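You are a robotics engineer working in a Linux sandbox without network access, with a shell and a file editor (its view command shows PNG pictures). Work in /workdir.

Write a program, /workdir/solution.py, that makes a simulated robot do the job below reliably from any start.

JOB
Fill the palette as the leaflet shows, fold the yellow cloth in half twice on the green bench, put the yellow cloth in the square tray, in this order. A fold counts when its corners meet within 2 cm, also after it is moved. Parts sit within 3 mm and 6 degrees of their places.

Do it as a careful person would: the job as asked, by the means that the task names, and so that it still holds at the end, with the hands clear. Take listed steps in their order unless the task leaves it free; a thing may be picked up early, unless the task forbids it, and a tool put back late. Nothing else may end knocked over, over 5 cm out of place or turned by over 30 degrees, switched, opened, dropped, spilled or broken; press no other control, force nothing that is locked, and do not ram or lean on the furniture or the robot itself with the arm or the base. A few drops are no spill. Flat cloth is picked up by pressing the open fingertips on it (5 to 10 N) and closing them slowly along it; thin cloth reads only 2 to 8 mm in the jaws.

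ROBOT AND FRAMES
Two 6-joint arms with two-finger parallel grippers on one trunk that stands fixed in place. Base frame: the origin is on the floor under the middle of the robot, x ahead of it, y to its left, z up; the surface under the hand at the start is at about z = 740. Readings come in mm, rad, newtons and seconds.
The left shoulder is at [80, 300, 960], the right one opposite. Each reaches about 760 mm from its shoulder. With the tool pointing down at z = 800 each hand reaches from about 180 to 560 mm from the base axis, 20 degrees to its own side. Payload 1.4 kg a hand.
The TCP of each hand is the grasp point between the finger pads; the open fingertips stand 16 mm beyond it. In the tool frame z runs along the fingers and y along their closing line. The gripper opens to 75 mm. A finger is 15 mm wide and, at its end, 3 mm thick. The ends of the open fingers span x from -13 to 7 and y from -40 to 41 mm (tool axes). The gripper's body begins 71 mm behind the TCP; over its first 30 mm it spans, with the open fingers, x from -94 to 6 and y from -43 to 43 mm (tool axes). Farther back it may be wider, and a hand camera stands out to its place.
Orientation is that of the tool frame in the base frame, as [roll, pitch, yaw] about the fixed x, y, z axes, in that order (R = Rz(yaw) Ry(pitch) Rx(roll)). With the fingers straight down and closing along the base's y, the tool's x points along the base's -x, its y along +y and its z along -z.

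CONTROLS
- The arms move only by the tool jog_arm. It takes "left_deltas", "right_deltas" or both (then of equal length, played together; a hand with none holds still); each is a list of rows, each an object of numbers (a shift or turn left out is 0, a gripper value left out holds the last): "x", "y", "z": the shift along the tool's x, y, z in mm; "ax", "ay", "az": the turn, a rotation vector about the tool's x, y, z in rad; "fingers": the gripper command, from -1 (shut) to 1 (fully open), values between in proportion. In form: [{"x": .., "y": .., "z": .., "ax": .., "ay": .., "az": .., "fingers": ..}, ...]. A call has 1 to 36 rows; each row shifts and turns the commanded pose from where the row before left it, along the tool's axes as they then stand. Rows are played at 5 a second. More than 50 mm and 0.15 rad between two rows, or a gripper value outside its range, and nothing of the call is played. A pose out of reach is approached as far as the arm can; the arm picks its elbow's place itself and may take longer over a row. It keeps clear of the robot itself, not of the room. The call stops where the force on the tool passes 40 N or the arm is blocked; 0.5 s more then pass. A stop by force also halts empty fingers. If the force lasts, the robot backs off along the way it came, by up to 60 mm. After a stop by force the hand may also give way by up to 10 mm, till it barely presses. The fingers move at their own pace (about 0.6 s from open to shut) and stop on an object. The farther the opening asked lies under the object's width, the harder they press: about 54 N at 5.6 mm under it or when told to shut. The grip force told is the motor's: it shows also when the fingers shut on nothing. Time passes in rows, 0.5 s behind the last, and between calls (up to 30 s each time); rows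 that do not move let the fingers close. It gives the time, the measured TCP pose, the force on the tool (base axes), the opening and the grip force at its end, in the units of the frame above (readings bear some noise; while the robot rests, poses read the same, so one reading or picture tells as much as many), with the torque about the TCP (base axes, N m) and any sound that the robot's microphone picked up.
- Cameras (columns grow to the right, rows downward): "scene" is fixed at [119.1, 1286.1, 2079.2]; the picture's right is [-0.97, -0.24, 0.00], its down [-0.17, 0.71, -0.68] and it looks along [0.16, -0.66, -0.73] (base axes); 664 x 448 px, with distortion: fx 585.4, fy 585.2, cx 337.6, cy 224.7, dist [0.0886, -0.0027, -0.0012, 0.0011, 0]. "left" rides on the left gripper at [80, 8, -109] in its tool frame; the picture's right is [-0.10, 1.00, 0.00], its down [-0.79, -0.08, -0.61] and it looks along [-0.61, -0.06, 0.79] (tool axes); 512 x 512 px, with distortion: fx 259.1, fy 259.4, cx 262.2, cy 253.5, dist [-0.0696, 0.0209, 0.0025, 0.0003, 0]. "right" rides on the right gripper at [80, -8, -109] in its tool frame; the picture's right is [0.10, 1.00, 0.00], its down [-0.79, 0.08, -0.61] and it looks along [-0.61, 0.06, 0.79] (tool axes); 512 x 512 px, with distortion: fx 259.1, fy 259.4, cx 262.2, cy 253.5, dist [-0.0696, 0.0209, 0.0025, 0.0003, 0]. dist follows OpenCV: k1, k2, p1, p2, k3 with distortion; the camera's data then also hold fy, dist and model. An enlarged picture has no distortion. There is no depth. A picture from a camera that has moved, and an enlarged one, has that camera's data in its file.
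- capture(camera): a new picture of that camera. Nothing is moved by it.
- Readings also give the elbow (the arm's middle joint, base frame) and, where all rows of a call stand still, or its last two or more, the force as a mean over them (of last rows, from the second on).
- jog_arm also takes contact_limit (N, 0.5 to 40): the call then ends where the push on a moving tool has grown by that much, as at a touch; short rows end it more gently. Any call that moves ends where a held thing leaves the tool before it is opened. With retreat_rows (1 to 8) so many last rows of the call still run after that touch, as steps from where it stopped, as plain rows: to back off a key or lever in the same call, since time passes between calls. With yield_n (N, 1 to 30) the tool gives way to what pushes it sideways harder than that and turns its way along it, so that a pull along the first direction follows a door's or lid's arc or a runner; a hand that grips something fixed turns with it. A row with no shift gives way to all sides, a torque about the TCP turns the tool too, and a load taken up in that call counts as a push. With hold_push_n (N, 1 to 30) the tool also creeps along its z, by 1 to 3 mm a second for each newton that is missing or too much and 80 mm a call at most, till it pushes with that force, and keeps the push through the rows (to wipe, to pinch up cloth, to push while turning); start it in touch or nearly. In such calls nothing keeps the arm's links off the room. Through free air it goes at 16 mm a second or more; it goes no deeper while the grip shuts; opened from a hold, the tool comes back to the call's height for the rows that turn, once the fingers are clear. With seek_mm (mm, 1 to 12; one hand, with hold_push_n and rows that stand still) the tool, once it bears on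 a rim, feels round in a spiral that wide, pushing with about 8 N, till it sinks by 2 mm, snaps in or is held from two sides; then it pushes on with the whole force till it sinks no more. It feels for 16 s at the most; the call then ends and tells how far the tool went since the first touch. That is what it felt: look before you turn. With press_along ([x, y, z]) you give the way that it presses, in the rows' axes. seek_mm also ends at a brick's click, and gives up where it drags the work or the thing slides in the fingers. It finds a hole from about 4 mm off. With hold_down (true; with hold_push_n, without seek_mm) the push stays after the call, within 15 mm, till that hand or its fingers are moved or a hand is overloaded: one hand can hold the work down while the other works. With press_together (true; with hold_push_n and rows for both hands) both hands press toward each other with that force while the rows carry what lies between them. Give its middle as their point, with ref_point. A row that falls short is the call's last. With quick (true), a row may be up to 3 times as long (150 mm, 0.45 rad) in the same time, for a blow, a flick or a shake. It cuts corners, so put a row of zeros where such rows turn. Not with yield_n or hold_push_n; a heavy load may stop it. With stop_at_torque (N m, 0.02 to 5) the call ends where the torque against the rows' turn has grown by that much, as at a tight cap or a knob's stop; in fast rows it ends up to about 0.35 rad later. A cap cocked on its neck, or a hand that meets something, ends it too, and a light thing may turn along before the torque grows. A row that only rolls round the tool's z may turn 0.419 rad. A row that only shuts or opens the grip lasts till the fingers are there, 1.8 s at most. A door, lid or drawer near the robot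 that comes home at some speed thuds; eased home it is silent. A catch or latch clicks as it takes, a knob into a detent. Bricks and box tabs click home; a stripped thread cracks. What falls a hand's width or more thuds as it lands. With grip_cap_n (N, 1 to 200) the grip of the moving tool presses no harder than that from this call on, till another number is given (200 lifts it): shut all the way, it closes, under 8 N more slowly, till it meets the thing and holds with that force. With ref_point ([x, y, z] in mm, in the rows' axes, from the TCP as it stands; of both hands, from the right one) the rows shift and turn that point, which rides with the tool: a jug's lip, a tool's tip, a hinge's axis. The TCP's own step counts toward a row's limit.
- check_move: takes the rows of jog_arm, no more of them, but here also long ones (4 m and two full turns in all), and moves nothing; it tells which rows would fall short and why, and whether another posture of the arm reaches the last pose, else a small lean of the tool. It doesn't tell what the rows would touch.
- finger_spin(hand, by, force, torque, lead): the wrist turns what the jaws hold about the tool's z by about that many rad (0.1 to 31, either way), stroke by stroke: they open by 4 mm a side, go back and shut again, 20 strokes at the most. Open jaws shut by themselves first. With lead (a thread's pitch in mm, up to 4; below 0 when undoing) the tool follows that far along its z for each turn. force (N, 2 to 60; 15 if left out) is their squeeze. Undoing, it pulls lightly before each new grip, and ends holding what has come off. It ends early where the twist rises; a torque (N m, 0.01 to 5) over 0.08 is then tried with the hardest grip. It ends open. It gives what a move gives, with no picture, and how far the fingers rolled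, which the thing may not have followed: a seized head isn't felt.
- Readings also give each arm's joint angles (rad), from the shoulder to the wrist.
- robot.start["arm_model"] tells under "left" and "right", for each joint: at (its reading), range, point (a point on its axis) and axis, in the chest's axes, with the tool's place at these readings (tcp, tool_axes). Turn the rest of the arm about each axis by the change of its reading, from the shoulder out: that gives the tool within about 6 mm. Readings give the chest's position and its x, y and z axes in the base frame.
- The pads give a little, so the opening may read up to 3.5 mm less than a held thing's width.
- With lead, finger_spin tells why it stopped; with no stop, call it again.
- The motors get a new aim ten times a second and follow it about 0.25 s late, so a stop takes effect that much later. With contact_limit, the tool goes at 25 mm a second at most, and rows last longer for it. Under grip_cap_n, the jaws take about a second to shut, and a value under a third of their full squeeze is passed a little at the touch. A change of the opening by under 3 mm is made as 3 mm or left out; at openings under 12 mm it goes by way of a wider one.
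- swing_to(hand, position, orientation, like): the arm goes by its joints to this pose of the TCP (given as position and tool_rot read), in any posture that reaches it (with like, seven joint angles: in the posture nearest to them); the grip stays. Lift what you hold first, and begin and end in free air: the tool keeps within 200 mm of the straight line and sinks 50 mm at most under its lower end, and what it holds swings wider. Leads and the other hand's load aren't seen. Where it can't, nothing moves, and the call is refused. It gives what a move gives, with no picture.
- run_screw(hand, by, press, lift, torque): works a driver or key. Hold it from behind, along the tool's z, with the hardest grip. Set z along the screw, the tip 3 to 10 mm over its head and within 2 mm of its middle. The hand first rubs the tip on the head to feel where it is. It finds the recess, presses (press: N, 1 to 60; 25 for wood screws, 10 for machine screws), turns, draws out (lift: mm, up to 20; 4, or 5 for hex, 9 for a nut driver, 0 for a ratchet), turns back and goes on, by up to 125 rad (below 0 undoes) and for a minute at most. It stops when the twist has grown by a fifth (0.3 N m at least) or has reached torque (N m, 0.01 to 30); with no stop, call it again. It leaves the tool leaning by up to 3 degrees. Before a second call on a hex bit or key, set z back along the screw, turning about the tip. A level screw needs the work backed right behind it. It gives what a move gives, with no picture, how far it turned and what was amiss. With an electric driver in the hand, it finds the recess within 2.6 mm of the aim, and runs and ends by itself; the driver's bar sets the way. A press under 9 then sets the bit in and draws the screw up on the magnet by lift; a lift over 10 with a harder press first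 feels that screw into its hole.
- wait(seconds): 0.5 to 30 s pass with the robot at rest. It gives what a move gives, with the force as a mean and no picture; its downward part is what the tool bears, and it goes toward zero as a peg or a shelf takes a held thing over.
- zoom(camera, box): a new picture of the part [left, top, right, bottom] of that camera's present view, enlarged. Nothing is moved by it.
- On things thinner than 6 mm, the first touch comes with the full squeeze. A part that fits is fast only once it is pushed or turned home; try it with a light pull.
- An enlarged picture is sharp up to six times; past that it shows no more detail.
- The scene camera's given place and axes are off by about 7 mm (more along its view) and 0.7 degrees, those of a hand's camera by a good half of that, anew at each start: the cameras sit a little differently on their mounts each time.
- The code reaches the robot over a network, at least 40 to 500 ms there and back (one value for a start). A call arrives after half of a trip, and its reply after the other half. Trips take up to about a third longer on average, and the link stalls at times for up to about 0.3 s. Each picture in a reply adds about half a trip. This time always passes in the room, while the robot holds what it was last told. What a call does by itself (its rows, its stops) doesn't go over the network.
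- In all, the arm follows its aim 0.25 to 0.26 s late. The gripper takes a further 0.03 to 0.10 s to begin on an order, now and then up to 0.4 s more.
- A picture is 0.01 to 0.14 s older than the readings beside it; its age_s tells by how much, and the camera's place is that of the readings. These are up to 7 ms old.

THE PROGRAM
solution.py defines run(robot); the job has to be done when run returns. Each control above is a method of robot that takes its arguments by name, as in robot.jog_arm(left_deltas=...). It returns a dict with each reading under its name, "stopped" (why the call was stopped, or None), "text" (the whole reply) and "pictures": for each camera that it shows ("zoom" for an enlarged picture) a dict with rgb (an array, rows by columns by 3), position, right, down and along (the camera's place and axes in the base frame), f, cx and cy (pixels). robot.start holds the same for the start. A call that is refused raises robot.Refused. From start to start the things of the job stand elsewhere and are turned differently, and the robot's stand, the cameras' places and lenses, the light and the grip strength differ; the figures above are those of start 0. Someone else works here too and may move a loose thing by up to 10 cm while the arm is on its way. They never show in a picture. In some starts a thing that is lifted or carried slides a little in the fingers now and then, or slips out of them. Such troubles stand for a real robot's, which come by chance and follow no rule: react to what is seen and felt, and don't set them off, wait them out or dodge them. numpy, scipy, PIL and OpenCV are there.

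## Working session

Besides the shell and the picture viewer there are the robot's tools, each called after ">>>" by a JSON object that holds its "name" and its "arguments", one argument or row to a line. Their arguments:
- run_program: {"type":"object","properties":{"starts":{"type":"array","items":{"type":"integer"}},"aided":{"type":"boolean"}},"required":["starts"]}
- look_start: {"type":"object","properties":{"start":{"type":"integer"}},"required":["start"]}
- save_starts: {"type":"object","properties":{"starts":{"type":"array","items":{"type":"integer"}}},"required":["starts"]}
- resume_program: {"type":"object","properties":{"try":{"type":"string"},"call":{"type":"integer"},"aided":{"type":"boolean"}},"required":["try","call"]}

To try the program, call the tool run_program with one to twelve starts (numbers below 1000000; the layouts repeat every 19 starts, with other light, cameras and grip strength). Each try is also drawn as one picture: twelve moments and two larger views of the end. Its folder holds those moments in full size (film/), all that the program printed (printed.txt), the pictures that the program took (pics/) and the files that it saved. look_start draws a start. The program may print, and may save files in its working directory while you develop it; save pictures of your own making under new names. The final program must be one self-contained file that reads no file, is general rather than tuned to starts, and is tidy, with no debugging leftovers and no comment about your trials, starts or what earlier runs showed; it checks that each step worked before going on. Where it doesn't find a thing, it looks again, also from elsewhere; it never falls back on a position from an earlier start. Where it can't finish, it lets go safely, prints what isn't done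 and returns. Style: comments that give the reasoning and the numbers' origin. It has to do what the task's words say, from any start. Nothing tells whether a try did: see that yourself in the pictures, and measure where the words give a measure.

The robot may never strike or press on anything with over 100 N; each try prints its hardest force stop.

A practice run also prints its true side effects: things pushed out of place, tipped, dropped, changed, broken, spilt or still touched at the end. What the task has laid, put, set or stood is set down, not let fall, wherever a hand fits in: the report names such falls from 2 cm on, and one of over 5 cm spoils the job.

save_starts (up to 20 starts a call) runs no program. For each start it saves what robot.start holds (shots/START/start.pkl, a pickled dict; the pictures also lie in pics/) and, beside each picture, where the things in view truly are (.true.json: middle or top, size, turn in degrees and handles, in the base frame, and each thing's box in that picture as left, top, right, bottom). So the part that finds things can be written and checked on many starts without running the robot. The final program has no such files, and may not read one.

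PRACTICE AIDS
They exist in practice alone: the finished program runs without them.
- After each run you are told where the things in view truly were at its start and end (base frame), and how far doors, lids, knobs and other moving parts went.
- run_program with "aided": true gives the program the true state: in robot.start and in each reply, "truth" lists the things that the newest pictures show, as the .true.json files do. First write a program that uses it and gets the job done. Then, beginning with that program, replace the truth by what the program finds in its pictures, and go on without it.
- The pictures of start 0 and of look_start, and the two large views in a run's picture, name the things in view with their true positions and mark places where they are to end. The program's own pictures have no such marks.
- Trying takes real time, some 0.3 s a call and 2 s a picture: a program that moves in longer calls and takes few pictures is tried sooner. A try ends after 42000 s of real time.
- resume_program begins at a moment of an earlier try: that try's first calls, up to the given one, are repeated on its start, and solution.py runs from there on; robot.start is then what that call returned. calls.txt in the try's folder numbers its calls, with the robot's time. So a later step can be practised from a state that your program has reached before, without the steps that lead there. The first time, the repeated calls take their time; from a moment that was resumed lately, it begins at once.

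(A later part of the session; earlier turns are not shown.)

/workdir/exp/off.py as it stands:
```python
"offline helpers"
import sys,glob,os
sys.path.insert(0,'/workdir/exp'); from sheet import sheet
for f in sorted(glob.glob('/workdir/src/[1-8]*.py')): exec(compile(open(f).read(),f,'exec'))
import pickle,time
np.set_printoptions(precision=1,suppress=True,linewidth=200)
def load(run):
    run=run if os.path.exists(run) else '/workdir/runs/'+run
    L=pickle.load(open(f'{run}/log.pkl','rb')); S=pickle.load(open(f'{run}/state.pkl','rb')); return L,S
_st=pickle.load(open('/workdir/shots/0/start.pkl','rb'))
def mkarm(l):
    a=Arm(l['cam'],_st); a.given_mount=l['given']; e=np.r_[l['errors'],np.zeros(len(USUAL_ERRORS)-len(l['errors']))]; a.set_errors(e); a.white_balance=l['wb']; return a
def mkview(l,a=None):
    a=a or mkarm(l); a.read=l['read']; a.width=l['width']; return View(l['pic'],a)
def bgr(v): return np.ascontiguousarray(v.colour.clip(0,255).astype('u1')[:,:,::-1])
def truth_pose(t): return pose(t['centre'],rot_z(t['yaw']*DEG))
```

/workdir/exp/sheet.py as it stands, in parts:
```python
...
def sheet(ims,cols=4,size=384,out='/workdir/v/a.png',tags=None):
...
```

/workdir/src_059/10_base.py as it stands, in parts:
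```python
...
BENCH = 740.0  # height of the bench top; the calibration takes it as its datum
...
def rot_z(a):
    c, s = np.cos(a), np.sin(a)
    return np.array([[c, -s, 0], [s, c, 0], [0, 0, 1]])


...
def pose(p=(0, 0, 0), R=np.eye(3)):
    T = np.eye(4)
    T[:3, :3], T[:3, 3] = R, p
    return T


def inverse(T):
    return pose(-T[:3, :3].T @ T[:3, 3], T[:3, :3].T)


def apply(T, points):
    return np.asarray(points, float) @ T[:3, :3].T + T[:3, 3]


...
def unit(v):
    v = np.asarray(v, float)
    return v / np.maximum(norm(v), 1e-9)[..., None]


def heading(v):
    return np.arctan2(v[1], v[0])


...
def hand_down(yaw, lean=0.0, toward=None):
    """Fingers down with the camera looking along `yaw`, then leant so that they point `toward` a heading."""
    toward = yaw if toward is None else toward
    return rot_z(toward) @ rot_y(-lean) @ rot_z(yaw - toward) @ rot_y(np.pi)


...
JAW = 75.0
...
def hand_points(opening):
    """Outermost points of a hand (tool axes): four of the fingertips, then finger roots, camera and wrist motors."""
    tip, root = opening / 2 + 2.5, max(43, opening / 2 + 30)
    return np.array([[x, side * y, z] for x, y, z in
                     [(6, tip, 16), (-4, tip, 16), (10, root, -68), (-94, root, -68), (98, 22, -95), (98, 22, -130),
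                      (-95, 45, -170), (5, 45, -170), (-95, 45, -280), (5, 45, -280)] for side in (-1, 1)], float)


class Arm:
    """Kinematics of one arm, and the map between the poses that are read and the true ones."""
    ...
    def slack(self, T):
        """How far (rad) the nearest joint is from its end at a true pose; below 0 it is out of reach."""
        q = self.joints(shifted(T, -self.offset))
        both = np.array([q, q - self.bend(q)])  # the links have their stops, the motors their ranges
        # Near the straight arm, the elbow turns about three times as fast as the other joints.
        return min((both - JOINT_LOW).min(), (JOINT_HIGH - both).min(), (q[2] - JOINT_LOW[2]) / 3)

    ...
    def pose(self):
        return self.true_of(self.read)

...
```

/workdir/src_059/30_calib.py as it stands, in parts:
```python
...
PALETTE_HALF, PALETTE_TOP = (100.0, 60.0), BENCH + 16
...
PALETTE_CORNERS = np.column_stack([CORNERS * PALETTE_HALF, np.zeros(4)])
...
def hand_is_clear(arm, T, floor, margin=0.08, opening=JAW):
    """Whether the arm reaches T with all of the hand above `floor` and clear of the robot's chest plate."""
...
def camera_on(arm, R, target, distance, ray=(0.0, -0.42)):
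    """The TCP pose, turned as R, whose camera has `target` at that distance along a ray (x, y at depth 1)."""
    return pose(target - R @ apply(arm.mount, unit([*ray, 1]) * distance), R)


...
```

View /workdir/v/a.png

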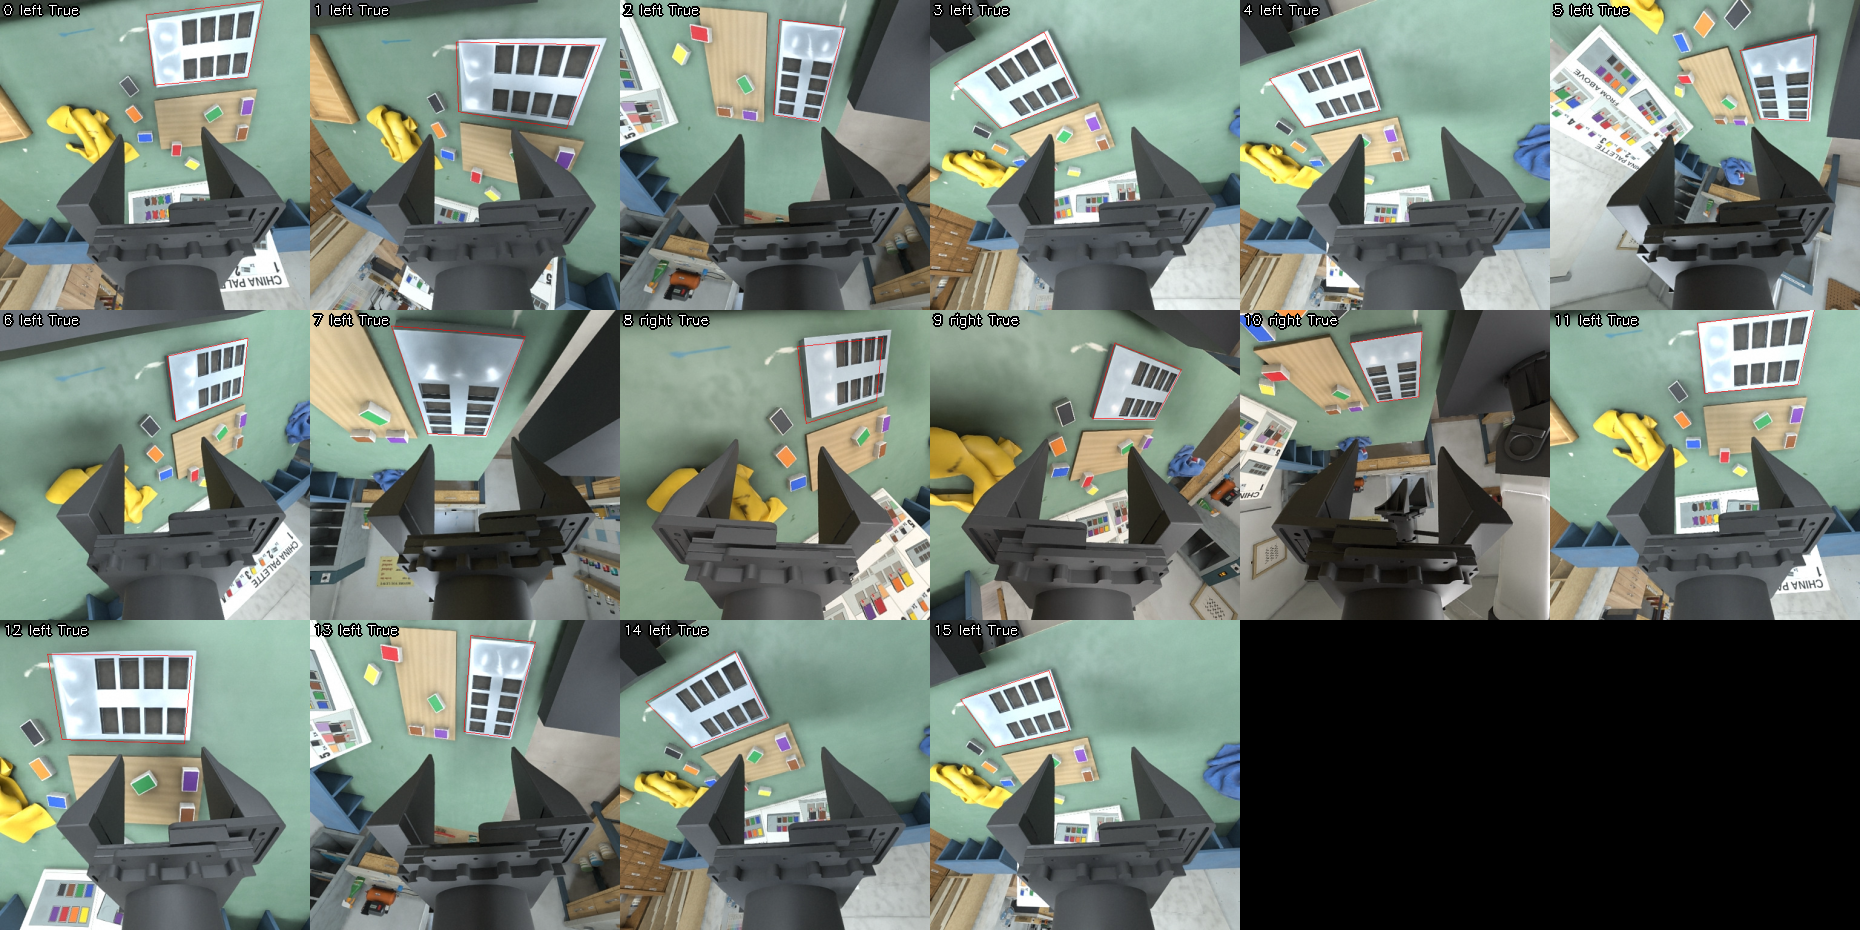

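```bash
cd /workdir; cat > /tmp/c.py <<'E'
exec(open('/workdir/exp/off.py').read())
R=Arm('right',_st)
def cands(palette,N,far,steepest=.6):
    rng=np.random.default_rng(0); arm=R; out=[]; tp=heading(palette[:3,3]-arm.base)
    for i in range(N):
        Rr=hand_down(tp+rng.uniform(-1.7,1.7),rng.uniform(0,.9),rng.uniform(-np.pi,np.pi)); d=rng.uniform(220,far)
        T=camera_on(arm,Rr,palette[:3,3],d,(rng.uniform(-.5,.5),rng.uniform(-.6,-.35)))
        if arm.slack(T)<.15: continue
        seen=apply(inverse(T@arm.mount)@palette,PALETTE_CORNERS); rays=seen[:,:2]/seen[:,2:]
        steep=unit(apply(T,arm.mount[:3,3])-palette[:3,3])[2]
        if steep>steepest and np.abs(rays).max()<.92 and rays[:,1].max()<-.16 and hand_is_clear(arm,T,BENCH+100,.15) and apply(T,hand_points(JAW))[:,0].max()<palette[0,3]+300: out.append((d,steep))
    return np.array(out).reshape(-1,2)
for xy in ((255,420),(260,440),(305,370),(354,339),(255,320)):
    P=pose([*xy,PALETTE_TOP],rot_z(-np.pi/2)); t=time.time()
    print(xy,[len(cands(P,*a)) for a in ((4000,400),(4000,480),(4000,480,.55),(4000,540,.55))],round(time.time()-t,1))
E
python3 /tmp/c.py
```

```text
(255, 420) [4, 7, 12, 13] 1.8
(260, 440) [1, 5, 9, 15] 1.7
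(305, 370) [11, 11, 23, 29] 1.8
(354, 339) [15, 25, 38, 52] 1.8
(255, 320) [30, 36, 43, 57] 1.7
```

```bash
cd /workdir; cat src/40_pans.py; cat runs/056_start60/notes.txt | cut -c1-260 | tail -42
```

```text
# ------------------------------------------------------------------ finding the pans

# What the leaflet shows: the wells' colours in the order of WELLS (the far row first, each row
# ending at the mixing dishes), and the order of its numbered steps.
WELL_COLOURS = ["yellow", "orange", "red", "purple", "blue", "green", "brown", "black"]
STEPS = ["orange", "yellow", "purple", "red", "green", "blue", "black", "brown"]
# A pan's frame lies in the middle of its top, which is a slab of paint inside a white rim.
PAINT_HALF = np.array([11.5, 17.5])
PAINT = box_points(np.r_[2 * PAINT_HALF, 1.0])
SHELL = box_points(PAN - UP) - UP
MIDDLE = -UP * PAN / 2
PAINT_MISS = 0.12  # a whole paint's outline fits to 0.06 mm; one that is partly hidden misses by twice that or more
# The paints under white light: hue in degrees, and saturation. Brown is a dark orange.
PAINTS = {"red": (0, 0.70), "orange": (23, 0.66), "yellow": (52, 0.75),
          "green": (130, 0.48), "blue": (226, 0.66), "purple": (280, 0.52)}


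class Pan:
    """A pan's pose, its paint's hue and brightness; without a hue, only its white shell was seen."""

    def __init__(self, T, hue=None, shade=0.0):
        self.pose, self.hue, self.shade = T, hue, shade
        self.middle = apply(T, MIDDLE)
        self.standing = int(np.abs(T[2, :3]).argmax())  # which of its axes is the upright one
        self.up = T[:3, self.standing] * np.sign(T[2, self.standing])
        self.upright = T[2, 2] > 0.75

    def gap(self, points):
        """How far the nearest of some points is from the pan."""
        return norm(np.maximum(np.abs(apply(inverse(self.pose), points) - MIDDLE) - PAN / 2, 0)).min()


def hue_of(colour):
    return "orange" if colour == "brown" else colour


def paint_masks(view):
    """Masks that may hold a paint, with its hue's name; the limits vary, since the light does."""
    colour = blur(view.colour, 0.8)
    hue, saturation = hue_and_saturation(colour)
    for name, (middle, usual) in PAINTS.items():
        in_hue = np.abs((hue - middle + 180) % 360 - 180) < (18 if middle > 90 else 11)
        for share in (0.5, 0.7, 0.85):
            yield name, in_hue & (saturation > share * usual)
    grey = np.ptp(colour, axis=2) < 8 + 0.06 * colour[..., 1]
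    for limit in (60, 85, 115, 150):
        yield "black", grey & (colour[..., 1] < limit)


def hull_points(contour):
    """Evenly spaced points on a contour's convex hull."""
    hull = cv2.convexHull(contour)[:, 0].astype(float)
    closed = np.vstack([hull, hull[:1]])
    run = np.r_[0, np.cumsum(norm(np.diff(closed, axis=0)))]
    return np.column_stack([np.interp(np.linspace(0, run[-1], 80, endpoint=False), run, closed[:, k]) for k in (0, 1)])


def paint_edge(view, contour, reach):
    """Points near a contour's convex hull where paint meets white rim, and their outward normals."""
    points = hull_points(contour)
    outward = unit(np.roll(points, -2, axis=0) - np.roll(points, 2, axis=0))[:, ::-1] * [1, -1]
    outward *= np.sign(((points - points.mean(0)) * outward).sum(1))[:, None]
    # Each paint is dark in at least one of the three colours.
    offset, _ = find_edges(blur(view.colour.min(2), 1.0), points, outward, max(2.0, reach))
    return points + outward * offset[:, None], outward


def outline_misses(view, T, model, outline):
    """How far (pixels) points of an outline lie outside that of a convex body at T in the camera's frame."""
    corners = view.pixels(apply(T, model))
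    corners = corners[cv2.convexHull(corners.astype(np.float32), returnPoints=False)[:, 0]]
    outward = unit(np.roll(corners, -1, axis=0) - corners)[:, ::-1] * [1, -1]
    return (outline @ outward.T - (corners * outward).sum(1)).max(1)


def fit_outline(view, guess, model, outline, free=range(6)):
    """The pose (base frame) at which a body has that outline, and the mean miss in mm.

    `free` tells which of its shifts along and turns about x, y and z are unknown.
    """
    to_camera = inverse(view.pose)
    scale = view.focal[0] / max(100.0, apply(to_camera, guess[:3, 3])[2])

    def moved(x):
        change = np.eye(6)[:, list(free)] @ (x - 100)  # the offset keeps the solver's probing steps at a micron
        return pose(guess[:3, 3] + change[:3], rot(change[3:] / 20) @ guess[:3, :3])

    fit = least_squares(lambda x: outline_misses(view, to_camera @ moved(x), model, outline) / scale,
                        np.full(len(free), 100.0), loss="soft_l1", f_scale=0.15, diff_step=1e-5, max_nfev=40)
    return moved(fit.x), np.minimum(np.abs(fit.fun), 2).mean()


def paint_pose(view, outline):
    """The pose of the pan whose paint has that outline, and the mean miss."""
    quad = cv2.convexHull(outline.astype(np.float32))
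    for slack in np.arange(0.01, 0.2, 0.01):
        corners = cv2.approxPolyDP(quad, slack * cv2.arcLength(quad, True), True)[:, 0]
        if len(corners) <= 4:
            break
    if len(corners) != 4:
        return None, np.inf
    # Which sides are the long ones, and which way the face slopes, is settled by the best fit.
    guesses = []
    for first in (0, 1):
        rays = view.local_rays(np.roll(corners[::-1], first, axis=0))[:, :2].copy()
        flat = np.column_stack([CORNERS * PAINT_HALF, np.zeros(4)])
        for turn, shift in zip(*cv2.solvePnPGeneric(flat, rays, np.eye(3), None, flags=cv2.SOLVEPNP_IPPE)[1:3]):
            if np.isfinite(turn).all():
                guesses.append(view.pose @ pose(shift[:, 0], rot(turn[:, 0])))
        guesses += [lying_flat(T, T[2, 3]) for T in guesses[-1:]]
    fits = [fit_outline(view, T, PAINT, outline) for T in guesses]
    return min((fit for fit in fits if faces_camera(view, fit[0])), key=lambda fit: fit[1], default=(None, np.inf))


def faces_camera(view, T):
    return T[:3, 2] @ (view.pose[:3, 3] - T[:3, 3]) > 0


def pans_in(view, near=None, within=np.inf):
    """The pans whose whole paint shows in an enlarged picture; only those `within` mm of a point if one is given."""
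    clear, found = view.clear_of_hand(0), []
    height = BENCH + 25 if near is None else near[2]
    for name, mask in paint_masks(view):
        mask = cv2.morphologyEx(mask.astype(np.uint8), cv2.MORPH_OPEN, np.ones((3, 3), np.uint8))
        for contour in cv2.findContours(mask, cv2.RETR_LIST, cv2.CHAIN_APPROX_NONE)[0]:
            area, middle = cv2.contourArea(contour), contour[:, 0].mean(0)
            if area < 300 or area < 0.9 * cv2.contourArea(cv2.convexHull(contour)) or not view.inside(contour[:, 0]).all():
                continue
            place = view.on_plane(middle, height)
            scale = view.focal[0] / apply(inverse(view.pose), place)[2]  # pixels a mm
            if not 150 < area / scale ** 2 < 1500 or not sample(clear & (mask > 0), middle[None])[0]:
                continue
            if near is not None and norm(place - near) > within:
                continue
            if any(norm(middle - view.project(pan.pose[:3, 3])) < 6 * scale for pan in found):
                continue
            outline, outward = paint_edge(view, contour, 0.8 * scale)
            inner = np.median(view.colour[cv2.drawContours(np.zeros_like(mask), [contour], 0, 1, -1) > 0], axis=0)
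            white = np.percentile(sample(view.colour.min(2), outline + outward * 0.9 * scale), 75)
            if white > 1.3 * inner.min():
                T, miss = paint_pose(view, outline)
                if miss < PAINT_MISS and BENCH - 6 < apply(T, SHELL)[:, 2].min() < height + 15:
                    found.append(Pan(T, name, inner.max() / white))
    return found


def follow_paint(view, T):
    """The pose of a pan that is known to within 3 mm, or None. Unlike the search by colour, this also works in deep shade."""
    scale = view.focal[0] / apply(inverse(view.pose), T[:3, 3])[2]
    for reach, free in ((3.0, (0, 1, 5)), (1.5, range(6)), (0.7, range(6))):
        outline, _ = paint_edge(view, view.project(apply(T, PAINT)).astype(np.float32), reach * scale)
        T, miss = fit_outline(view, T, PAINT, outline, free)
    return T if miss < PAINT_MISS else None


def white_shell(view, near, others):
    """The pan at a place that shows little or no paint, taken to face away from the camera; or None."""
    scale = view.focal[0] / apply(inverse(view.pose), near)[2]
    pale = hue_and_saturation(blur(view.colour, 0.8))[1] < 0.25
    hidden = ~view.clear_of_hand()
    for other in others:
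        if norm(other.middle - near) < 80:
            hidden |= view.silhouette(apply(inverse(view.pose) @ other.pose, box_points(PAN)), 1.5 * scale)
    body = ~hidden & ~ndimage.binary_opening(np.any(materials(view), axis=0), iterations=2)
    body = cv2.morphologyEx(body.astype(np.uint8), cv2.MORPH_OPEN, np.ones((9, 9), np.uint8))
    in_the_open, fits = depth_inside(~hidden, 1 / scale) > 2, []
    for contour in cv2.findContours(body, cv2.RETR_EXTERNAL, cv2.CHAIN_APPROX_NONE)[0]:
        outline = hull_points(contour)
        centre, outline = outline.mean(0), outline[sample(in_the_open, outline) > 0.5]
        area = cv2.drawContours(np.zeros_like(body), [cv2.convexHull(contour)], 0, 1, -1) > 0
        if 400 < area.sum() / scale ** 2 < 2400 and pale[area].mean() > 0.4 and norm(centre - view.project(near)) < 20 * scale and len(outline) > 40:
            # On its side, on its end or upside down; on the bench, the board or the palette.
            for axis, lying in enumerate([rot_y(np.pi / 2), rot_x(np.pi / 2), rot_x(np.pi)]):
                for floor in (0, 9, 16):
                    middle = view.on_plane(centre, BENCH + floor + PAN[axis] / 2)
                    guesses = [pose(middle, rot_z(yaw) @ lying) for yaw in np.arange(0, np.pi, 0.2)]
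                    guess = min(guesses, key=lambda T: np.abs(outline_misses(view, inverse(view.pose) @ T, SHELL - MIDDLE, outline)).mean())
                    fits.append(fit_outline(view, guess, SHELL - MIDDLE, outline, (0, 1, 5)))
    T, miss = min(fits, key=lambda fit: fit[1], default=(None, np.inf))
    if miss > 0.8:
        return None
    return Pan(T @ pose(R=rot_x(np.pi * faces_camera(view, T))) @ pose(-MIDDLE))


def seat(palette, colour):
    """The pose of a pan that sits in its well."""
    return palette @ pose(WELLS[WELL_COLOURS.index(colour)] + UP * (PAN[2] - WELL_DEPTH))


def pan_spots(bench, arm):
    """Places in an arm's reach where something of a pan's size stands, the likeliest first."""
    points, spots = bench.grid.points(BENCH + 20), []
    depth = depth_inside(bench.small, bench.grid.cell) * (norm(points[..., :2] - arm.base[:2]) < 680)
    while depth.max() > 5.5 and len(spots) < 16:
        cell = np.unravel_index(depth.argmax(), depth.shape)
        spots.append(points[cell])
        depth[norm(points - points[cell]) < 30] = 0
    return spots


def pans_at(rig, bench, spot, known, first=0.0):
    """The pans besides the known ones that show from close above a spot; a bare shell is looked at from three sides."""
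    pans, shell = [], None
    for turn in (0.0, 1.3, -1.3):
        if not hover(rig, bench, rig.left, spot, 205, first + turn):
            break
        view = rig.look(rig.left, spot, 135)
        pans += [pan for pan in pans_in(view) if all(norm(pan.middle - other.middle) > 15 for other in known + pans)]
        if any(norm(pan.middle - spot) < 26 for pan in pans):
            return pans
        shell = shell or white_shell(view, spot - UP * 6, known + pans)
        if shell is None:
            break
    return pans + [shell] * (shell is not None)


def loose_pans(rig, bench, count, turn):
    """Looks closely at all that may be a pan, till so many are found."""
    pans = []
    for spot in pan_spots(bench, rig.left):
        if len(pans) < count and all(norm(pan.middle - spot) > 26 for pan in pans):
            pans += pans_at(rig, bench, spot, pans, turn)
    return pans
  down [-1.  1.] held [2.6 0.5 5.3] [-1.2 -0.2  1.5] 0.7 [-1.6 -1.2  2. ]
place purple [438.4 462.9 757.7] axis 1 lean 0 t 228.7 call 153
  down [1. 1.] held [0.1 0.5 7.1] [-0.1  1.2 -0. ] 0.8 [ 0.5 -0.3  3.5]
place red [502.1 352.8 756.8] axis 1 lean 0 t 254.5 call 176
  down [1. 1.] held [0.9 0.5 8. ] [0.6 1.8 0. ] 1.9 [-0.4 -1.6  3.3]
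place green [431.2 414.6 757.6] axis 1 lean 0 t 280.4 call 199
  down [-1. -1.] held [0.8 0.5 8.1] [-0.5  0.2 -0.2] 1.8 [ 0.3 -0.5  2.6]
shift blue [540.  292.7 754.5] to [319. 534. 740.] axis 0 up 0.91 1.0 lean 18 32 call 220
TROUBLE a pan isn't where it was 223 58
stock 3 355.9 267 
   blue/blue [ 2.2 -0.8 -2.4] 1/0 0.81 
   black/black [ 1.3  3.1 -0.8] 1/0 0.37 
   None/brown [-0.5  6.7  0. ] 90/90 0.00
place blue [583.2 259.2 746.6] axis 1 lean 14 t 355.9 call 267
  down [-1.  1.] held [1.7 0.4 8.7] [0.4 0.7 0.6] 2.2 [1.1 0.  5.1]
place black [413.3 358.1 757.2] axis 1 lean 0 t 384.9 call 294
  down [1. 1.] held [0.8 0.5 7. ] [-1.9  0.8  6.7] 7.4 [-3.1 -3.6 18.7]
  down [-1.  1.] held [0.8 0.5 6.9] [0.6 1.4 0. ] 0.7 [0.4 0.4 5.5]
shift None [523.5 530.7 753. ] to [319. 534. 740.] axis 1 up 0.0 0.0 lean 0 0 call 324
shift None [322.7 533.7 769. ] to [319. 534. 740.] axis 1 up -0.0 0.89 lean 23 40 call 351
TROUBLE a pan isn't where it was 357 97
stock 1 508.2 398 
   None/brown [-0.9  4.2 16. ] 90/90 0.00
shift None [323.1 534.2 769. ] to [271. 591. 740.] axis 1 up -0.0 0.89 lean 23 40 call 398
TROUBLE a pan isn't where it was 409 117
stock 1 561.0 451 
   None/brown [-0.2  4.3 16. ] 90/90 0.00
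shift None [323.8 534.3 769. ] to [271. 591. 740.] axis 1 up 0.0 0.89 lean 23 40 call 451
TROUBLE a pan isn't where it was 457 136
stock 1 617.2 498 
   None/brown [-1.1  3.5 16. ] 90/90 0.00
shift None [322.9 533.5 769. ] to [271. 591. 740.] axis 1 up -0.0 0.89 lean 23 40 call 498
TROUBLE a pan isn't where it was 504 156
stock 1 663.4 544 
   None/brown [-0.7  4.4 16. ] 90/90 0.00
shift None [323.3 534.4 769. ] to [271. 591. 740.] axis 1 up -0.0 0.89 lean 23 40 call 544
TROUBLE a pan isn't where it was 552 175
stock 1 722.9 599 
   None/brown [-0.   4.5 16. ] 90/90 0.00
shift None [324.  534.5 769. ] to [271. 591. 740.] axis 1 up -0.0 0.89 lean 23 40 call 599
TROUBLE a pan isn't where it was 605 195
TROUBLE a pan isn't where it was [('do_job', 2584), ('fill', 1565)]
```

```bash
cd /workdir; cat src/45_fill.py; cat > /tmp/c.py <<'E'
exec(open('/workdir/exp/off.py').read())
L,S=load('056_start60')
ids=[i for i in range(84,118)]
sheet([L[i]['pic']['rgb'][:,:,::-1] for i in ids],9,210,tags=[f"{i} {L[i]['tag']}" for i in ids])
E
python3 /tmp/c.py
```

```text
# ------------------------------------------------------------------ filling the palette

GRIP_DEPTH = 8.0    # of the fingertips under a pan's top; a seated pan stands 10 mm proud
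CARRY = BENCH + 58  # with the fingertips this high, a held pan just clears the others
SLOPE = 0.14        # of a pan as it enters its well: its low corner lies 3.6 mm or more under the others
ROLL = 1.1          # turned this far, a pan topples onto its next face (from 0.97 rad on)


def finger_points(opening):
    """Points on the last 26 mm of both fingers, in tool axes (see FINGER)."""
    return np.array([[x, side * (opening / 2 + y), 16 - back] for side in (-1, 1) for back in (0, 8, 16, 26)
                     for x in np.linspace(-4 - 0.8 * back, 6, 4) for y in (0, 2.5 + 0.15 * back)])


def nearest_twin(T, to):
    """Of the poses in which a pan looks the same, or its bare shell does, the nearest to another."""
    twins = [T @ pose(MIDDLE, turn) @ pose(-MIDDLE) for turn in (np.eye(3), rot_z(np.pi), rot_x(np.pi), rot_y(np.pi))]
    return max(twins, key=lambda twin: np.trace(twin[:3, :3].T @ to[:3, :3]))


def sits(T, seat_pose):
    """Whether a pan is in its place: the job allows 3 mm and 6 degrees."""
    miss = inverse(seat_pose) @ nearest_twin(T, seat_pose)
    return T[2, 2] > 0 and norm(miss[:3, 3]) < 3 and norm(rot_vector(miss[:3, :3])) < 5 * DEG


class Filler:
    """Brings the pans into their wells with the left hand."""

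    def __init__(self, rig, palette):
        self.rig, self.arm, self.palette = rig, rig.left, palette
        self.bench, self.seated, self.loose = None, [], []
        self.held = None    # the held pan's pose in the tool's frame
        self.origin = None  # where it was taken from
        self.uncovered = 0  # how often the cloth was moved

    # ---- planning

    def gap(self, T, opening, own):
        """How far the fingers are from the other pans and the cloth at a pose; 0 where the hand can't go."""
        fingers = apply(T, finger_points(opening))
        local = apply(inverse(self.palette), fingers)
        floor = np.where(within(local[:, 0], local[:, 1], PALETTE_HALF), PALETTE_TOP - 2.5, BENCH + 1.5)
        if np.any(fingers[:, 2] < floor) or not self.bench.allows(self.arm, T, opening=opening):
            return 0.0
        others = [pan for pan in self.loose if pan is not own] + [Pan(seat(self.palette, colour)) for colour in self.seated]
        to_cloth = self.bench.grid.sample(self.bench.to_cloth, fingers[fingers[:, 2] < BENCH + 25]).min(initial=20)
        return min([to_cloth] + [pan.gap(fingers) for pan in others if norm(pan.middle - T[:3, 3]) < 90])

    def grips(self, pan, for_well):
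        """Ways to pinch a pan by two opposite faces: (cost, the tool's pose in the pan's frame, the axis pinched)."""
        for lean in np.arange(-0.35, 0.36, 0.05) if for_well else np.arange(-1.1, 1.11, 0.05):
            # A leant fingertip reaches deeper with one of its corners, which lie 5 mm off its middle.
            depth = GRIP_DEPTH - 5 * abs(np.sin(lean)) * for_well if pan.upright else min(PAN[pan.standing] / 2, 13)
            tips = pan.middle + pan.up * (PAN[pan.standing] / 2 - depth)
            for axis in {0, 1, 2} - {pan.standing}:
                for across in (pan.pose[:3, axis], -pan.pose[:3, axis]):
                    T = on_tips(tips, np.column_stack([np.cross(pan.up, across), across, -pan.up]) @ rot_y(lean))
                    gap = self.gap(T, PAN[axis] + 10, pan)
                    if gap > 1 and self.arm.slack(shifted(T, pan.up * 30)) > 0.03:
                        yield abs(lean) + self.strain(T, gap), inverse(pan.pose) @ T, axis

    def strain(self, T, gap):
        return 0.1 * max(0, 6 - gap) + 2 * max(0, 0.2 - self.arm.slack(T))

    def best_move(self, pan, goals, for_well):
        """The cheapest (grip, axis, goal) that takes a pan to one of goals(axis), or None."""
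        moves = []
        for cost, grip, axis in self.grips(pan, for_well):
            for extra, goal in goals(axis):
                gap = min(self.gap(goal @ grip, PAN[axis] + more, pan) for more in (0, 5))
                if gap > 1.5 and self.arm.slack(shifted(goal @ grip, UP * 25)) > 0.03:
                    moves.append((cost + extra + self.strain(goal @ grip, gap), grip, axis, goal))
        return min(moves, key=lambda move: move[0])[1:] if moves else None

    def free_spot(self, pan):
        """A bare place on the bench where the arm can take a pan from all sides."""
        points = self.bench.grid.points(BENCH)
        room = depth_inside(self.bench.bare, self.bench.grid.cell)
        for other in self.loose:
            if other is not pan:
                room = np.minimum(room, norm(points - other.middle) - 20)
        score = np.minimum(room, 70) - 0.3 * np.abs(norm(points[..., :2] - self.arm.base[:2]) - 350) - 0.02 * norm(points - pan.middle)
        score[(points[..., 0] < 270) | (points[..., 1] < 120)] = -np.inf
        return points[np.unravel_index(score.argmax(), score.shape)]

    def resting_goals(self, pan, axis, spot):
        """Poses to set a pan down at a spot: as it lies, or, better, rolled toward having its paint up."""
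        across = pan.pose[:3, axis]
        levelled = np.column_stack([across, np.cross(pan.up, across), pan.up]).T @ pan.pose[:3, :3]
        # Let go on one of its edges, a pan that is rolled by half a radian still drops back flat.
        turns = [(3.0 * (not pan.upright) + 2 * abs(roll), rot_x(roll) @ levelled) for roll in (0, 0.25, -0.25, 0.5, -0.5)]
        if not pan.upright and axis != 2:
            turns += [(0.0, rot_x(roll) @ levelled) for roll in (ROLL, -ROLL) if (rot_x(roll) @ levelled)[2, 2] > levelled[2, 2] + 0.4]
        # With the jaws closing toward the shoulder, the wrist is free to lean far to either side.
        for cost, R in turns:
            for yaw in heading(spot - self.arm.base) + np.array([0, np.pi]):
                T = pose(spot, rot_z(yaw) @ R) @ pose(-MIDDLE)
                yield cost, shifted(T, UP * (BENCH + 0.5 - apply(T, box_points(PAN))[:, 2].min()))

    # ---- looking

    def sight(self, expected, painted=True, span=75):
        """The pose of a pan that lies about as expected, or None."""
        view = self.rig.look(self.arm, expected[:3, 3], span)
        T = follow_paint(view, expected) if painted else None
        if T is None:
            middle = apply(expected, MIDDLE)
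            others = [pan for pan in self.loose if norm(pan.middle - middle) > 14]
            pans = pans_in(view, expected[:3, 3], 14) or [white_shell(view, middle, others) if expected[2, 2] < 0.75 else None]
            T = pans[0].pose if pans[0] else None
        return None if T is None else nearest_twin(T, expected)

    def sight_seat(self, colour, pan):
        """Where a picture from close above shows a colour's seat, with a pan hiding part of the palette."""
        filled = [WELL_COLOURS.index(each) for each in self.seated]
        view = self.rig.look(self.arm, seat(self.palette, colour)[:3, 3] + 30 * self.arm.pose[:3, 0], 210)
        hidden = view.silhouette(apply(inverse(view.pose) @ pan, box_points(PAN)), 6)
        # Seen with the hand turned another way, the palette may seem to lie a few mm off.
        for offset in ([0, 0, 0], [4, 0, 0], [-4, 0, 0], [0, 4, 0], [0, -4, 0]):
            seen = fit_palette(view, self.palette @ pose(offset), filled, hidden)
            if seen is not None:
                self.palette = lying_flat(view.pose @ seen, PALETTE_TOP)
                return seat(view.pose @ seen, colour)
        raise Disturbed("the palette isn't where it was")

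    def check_palette(self):
        """Finds the palette anew and notes which pans sit in it; gives those that lie on it otherwise."""
        rig, arm = self.rig, self.arm
        filled = [WELL_COLOURS.index(each) for each in self.seated]
        for distance, turn in ((260, 0.0), (340, 0.7), (400, -0.7)):
            hover(rig, self.bench, arm, self.palette[:3, 3], distance, turn)
            view = rig.look(arm)
            seen = search_palette(view, filled, self.palette)
            if seen is not None:
                break
        else:
            raise Disturbed("the palette is nowhere to be seen")
        self.palette = lying_flat(view.pose @ seen, PALETTE_TOP)
        hover(rig, self.bench, arm, apply(self.palette, WELLS.mean(0)), 250, 0.0)
        view = rig.look(arm)
        seen = fit_palette(view, self.palette, filled)
        palette, pans = self.palette if seen is None else view.pose @ seen, []
        for x in (-60, 8, 70):
            for y in (28, -28):
                view = rig.look(arm, apply(palette, [x, y, 5]), 120)
                pans += [pan for pan in pans_in(view) if all(norm(pan.middle - other.middle) > 15 for other in pans)]
        homes = {colour: pan for colour in STEPS for pan in pans if pan.hue == hue_of(colour) and sits(pan.pose, seat(palette, colour))}
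        self.seated = [colour for colour in STEPS if colour in homes]
        # An empty well looks like black paint that is nearer to the camera, behind which lies the well's middle.
        empty = lambda pan: pan.hue == "black" and norm(apply(palette, WELLS) - view.on_plane(view.project(pan.pose[:3, 3]), PALETTE_TOP)).min() < 6
        return [pan for pan in pans if pan not in homes.values() and not empty(pan)
                and within(*apply(inverse(palette), pan.middle)[:2], PALETTE_HALF)]

    def take_stock(self, on_palette):
        """Finds all loose pans; where some are missing, it looks from other sides and under the cloth."""
        for turn in (0.0, 0.9, -0.9):
            self.bench = survey(self.rig, self.palette)
            count = len(STEPS) - len(self.seated)
            self.loose = on_palette + loose_pans(self.rig, self.bench, count - len(on_palette), turn)
            note('stock', len(self.loose), self.rig.robot.time, self.rig.robot.calls, *['\n   ' + s for s in pan_errs(self.loose)])  #dev
            if len(self.loose) >= count:
                return
            if turn > 0 or (turn == 0 and not self.uncovered):
                self.uncover()

    def uncover(self):
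        """Moves the cloth; from the second time on it is lifted, since a dragged cloth may take a pan along."""
        self.uncovered += 1
        draw_cloth_aside(self.rig, self.bench, 20 if self.uncovered == 1 else 170)

    # ---- moving

    def travel(self, T, **options):
        self.rig.move(self.arm, above(self.arm, CARRY), above(self.arm, CARRY, T), T, **options)

    def pick(self, pan, grip, width):
        rig, arm, T = self.rig, self.arm, pan.pose
        self.travel(shifted(T @ grip, pan.up * 24), opening=width + (10 if pan.upright else 24))
        for _ in range(3):
            T = self.sight(T, pan.hue is not None)
            if T is None:
                raise Disturbed("a pan isn't where it was")
            # The picture tells the pan's place and heading better than its slope.
            T = pose(T[:3, 3], rot(pan.up * (rot_vector(T[:3, :3] @ pan.pose[:3, :3].T) @ pan.up)) @ pan.pose[:3, :3])
            if norm((T @ grip)[:3, 3] + pan.up * 24 - arm.pose[:3, 3]) < 7:
                break
            rig.move(arm, shifted(T @ grip, pan.up * 24))
        rig.move(arm, shifted(T @ grip, pan.up * 14), opening=width + 10)
        rig.settle({arm: shifted(T @ grip, pan.up * 14)}, 1.2, 2)
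        rig.move(arm, T @ grip, step=7)
        rig.settle({arm: T @ grip}, 1.0, 2)
        held = inverse(arm.pose) @ T
        rig.fingers([arm], 0)
        if abs(arm.width - width + 1.5) > 3.5:  # the pads give by about 1.5 mm
            raise Disturbed("the jaws didn't close on a pan")
        self.held, self.origin = held, T
        self.loose.remove(pan)
        rig.move(arm, shifted(arm.pose, pan.up * 12), step=12)

    def set_down(self, goal):
        rig, arm = self.rig, self.arm
        self.travel(shifted(goal, UP * 8) @ inverse(self.held))
        rig.move(arm, goal @ inverse(self.held), step=4)
        self.let_go(14)

    def let_go(self, more):
        self.held = None
        self.rig.fingers([self.arm], min(JAW, self.arm.width + 1.5 + more))
        self.rig.move(self.arm, above(self.arm, tips_of(self.arm.pose)[2] + 26, self.arm.pose), step=13)

    def insert(self, colour, goal):
        """The joints' friction leaves 1 mm of error, more than a well's play. So the pan goes in corner
        first, 2.5 mm clear of the walls, slides against them and is set straight there."""
        rig, arm = self.rig, self.arm

        def tool(corner, slope, outward, height):
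            pivot = at_height(corner * PAN[:2] / 2, -PAN[2])
            turn = rot(slope * np.array([-corner[1], corner[0], 0]))
            return goal @ pose(pivot + at_height(corner * outward, height), turn) @ pose(-pivot) @ inverse(self.held)

        for attempt in range(4):
            self.travel(shifted(goal, UP * (WELL_DEPTH + 13)) @ inverse(self.held))
            T = self.sight(arm.pose @ self.held, span=60)
            if T is None:
                raise Disturbed("the pan doesn't show in the fingers")
            self.held, goal = inverse(arm.pose) @ T, nearest_twin(self.sight_seat(colour, T), goal)
            leant = {tuple(corner): tool(corner, SLOPE, 2, 0) for corner in CORNERS}
            corners = [corner for corner, T in leant.items() if hand_is_clear(arm, T, BENCH, 0.0, arm.width)] or leant
            corner = np.array(sorted(corners, key=lambda corner: -arm.slack(leant[corner]))[attempt % len(corners)])
            start = tool(corner, SLOPE, -2.5, WELL_DEPTH + 3)
            rig.move(arm, start, step=10)
            rig.settle({arm: start}, 0.9, 2)
            stages = [(SLOPE, -2.5, WELL_DEPTH - 4), (SLOPE, 2, WELL_DEPTH - 4.5), (SLOPE / 2, 2, WELL_DEPTH - 5.5), (0, 1.5, 0), (0, 0, -2.5)]
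            rig.play({arm: [tool(corner, *stage) for stage in stages]}, step=2.5, loaded=True)
            # Fingertips that hold the pan low meet the palette first; the pan then drops the rest.
            short = (arm.pose @ self.held)[2, 3] - goal[2, 3]
            tips = apply(arm.pose, finger_points(arm.width))[:, 2].min() - (goal[2, 3] - PAN[2] + WELL_DEPTH)
            note('  down', corner, 'held', self.held[:3, 3], apply(inverse(goal), (arm.pose @ self.held)[:3, 3]), round(tips, 1), arm.force)  #dev
            if short < 4 or (tips < 1.5 and short < 6):
                break
        else:
            raise Disturbed("a pan doesn't go into its well")
        self.let_go(5)
        T = self.sight(goal)
        if T is None or not sits(T, self.sight_seat(colour, T)):
            raise Disturbed("a pan doesn't sit in its well")
        self.seated.append(colour)

    def recover(self):
        """Frees the hand: a pan that is still in it goes back to where it was."""
        if self.held is not None and self.arm.width > 12:
            try:
                self.set_down(self.origin)
            except Disturbed:
                pass
        self.let_go(10)

    def slide_palette(self, y):
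        """Pushes the palette lengthwise, with the flat sides of both fingers, till its middle is seen near a y."""
        rig, arm = self.rig, self.arm
        for _ in range(3):
            by = (y - self.palette[1, 3]) / self.palette[1, 0]
            if abs(by) < 9:
                return
            along = self.palette[:3, 0] * np.sign(by)
            T = eased(arm, on_tips(at_height(self.palette[:3, 3] - along * (PALETTE_HALF[0] + 5), BENCH + 7), hand_down(heading(-along))))
            self.travel(shifted(T, UP * 25 - along * 12), opening=JAW)
            rig.move(arm, shifted(T, -along * 12), step=6)
            for _ in range(4):  # under this load the soft wrist stays behind by up to 30 mm
                rest = abs(by) - (tips_of(arm.pose) - tips_of(T)) @ along
                if rest < 4 or rig.play({arm: [shifted(arm.goal, along * rest)]}, step=6, loaded=True):
                    break
            rig.move(arm, shifted(arm.pose, -along * 18), shifted(arm.pose, UP * 50 - along * 18), step=12)
            self.check_palette()
            note('palette', round(y), self.palette[:3, 3], 'true', TRUTH['china palette']['centre'], TRUTH['china palette']['yaw'], len(self.seated))  #dev

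    # ---- the steps

    def shift(self, pan):
        """Sets a pan down where it is easy to reach, and turns its paint up if it can."""
        spot = self.free_spot(pan)
        if pan.upright and norm(pan.middle - spot) < 25:
            raise Disturbed("the hand can't get at a well")
        move = self.best_move(pan, lambda axis: self.resting_goals(pan, axis, spot), False)
        if move is None:
            if self.bench.grid.sample(self.bench.to_cloth, pan.middle[None])[0] < 45:
                self.uncover()
            raise Disturbed("the hand can't get at a pan")
        grip, axis, goal = move
        note('shift', pan.hue, pan.middle, 'to', spot, 'axis', axis, 'up', round(pan.pose[2, 2], 2), round(goal[2, 2], 2), 'lean', round(np.arccos(-(pan.pose @ grip)[2, 2] * .99999) / DEG), round(np.arccos(-(goal @ grip)[2, 2] * .99999) / DEG), 'call', self.rig.robot.calls)  #dev
        self.pick(pan, grip, PAN[axis])
        self.set_down(goal)
        self.loose += pans_at(self.rig, self.bench, spot + UP * 20, self.loose)

    def advance(self):
        """Puts the next pan into its well, or does what has to be done for that."""
        colour = next(colour for colour in STEPS if colour not in self.seated)
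        pans = sorted((pan for pan in self.loose if pan.hue == hue_of(colour)), key=lambda pan: -pan.shade)
        # Orange is about 1.1 times as bright as the rim beside it, brown 0.65 times.
        if colour == "orange" and len(pans) == 1 and pans[0].shade < 0.85 and "brown" not in self.seated:
            pans = []
        pans = pans or [pan for pan in self.loose if pan.hue is None]
        if not pans:
            raise Disturbed(f"the {colour} pan is missing")
        pan, goal = pans[0], seat(self.palette, colour)
        # Between the rows of wells the fingers have 26 mm, between neighbours in a row only 8.
        seats = lambda axis: [(0.3 * (axis == 0), goal @ pose(R=rot_z(turn))) for turn in (0, np.pi)]
        move = self.best_move(pan, seats, True) if pan.upright else None
        if move is None:
            return self.shift(pan)
        grip, axis, goal = move
        TAG[0] = colour; note('place', colour, pan.middle, 'axis', axis, 'lean', round(np.arccos(-grip[2, 2] * .99999) / DEG), 't', self.rig.robot.time, 'call', self.rig.robot.calls)  #dev
        self.pick(pan, grip, PAN[axis])
        self.insert(colour, goal)

    def fill(self):
        trouble = None
        for attempt in range(7):
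            try:
                if attempt:
                    self.recover()
                TAG[0] = 'stock'  #dev
                self.take_stock(self.check_palette() if self.bench else [])
                for _ in range(2 * len(STEPS)):
                    if len(self.seated) < len(STEPS):
                        self.advance()
                TAG[0] = 'check'  #dev
                self.check_palette()
                if len(self.seated) == len(STEPS):
                    return
                note('TROUBLE check', self.seated)  #dev
            except Disturbed as error:
                trouble = error
                note('TROUBLE', error, self.rig.robot.calls, len(LOG))  #dev
        raise GiveUp(str(trouble))
```

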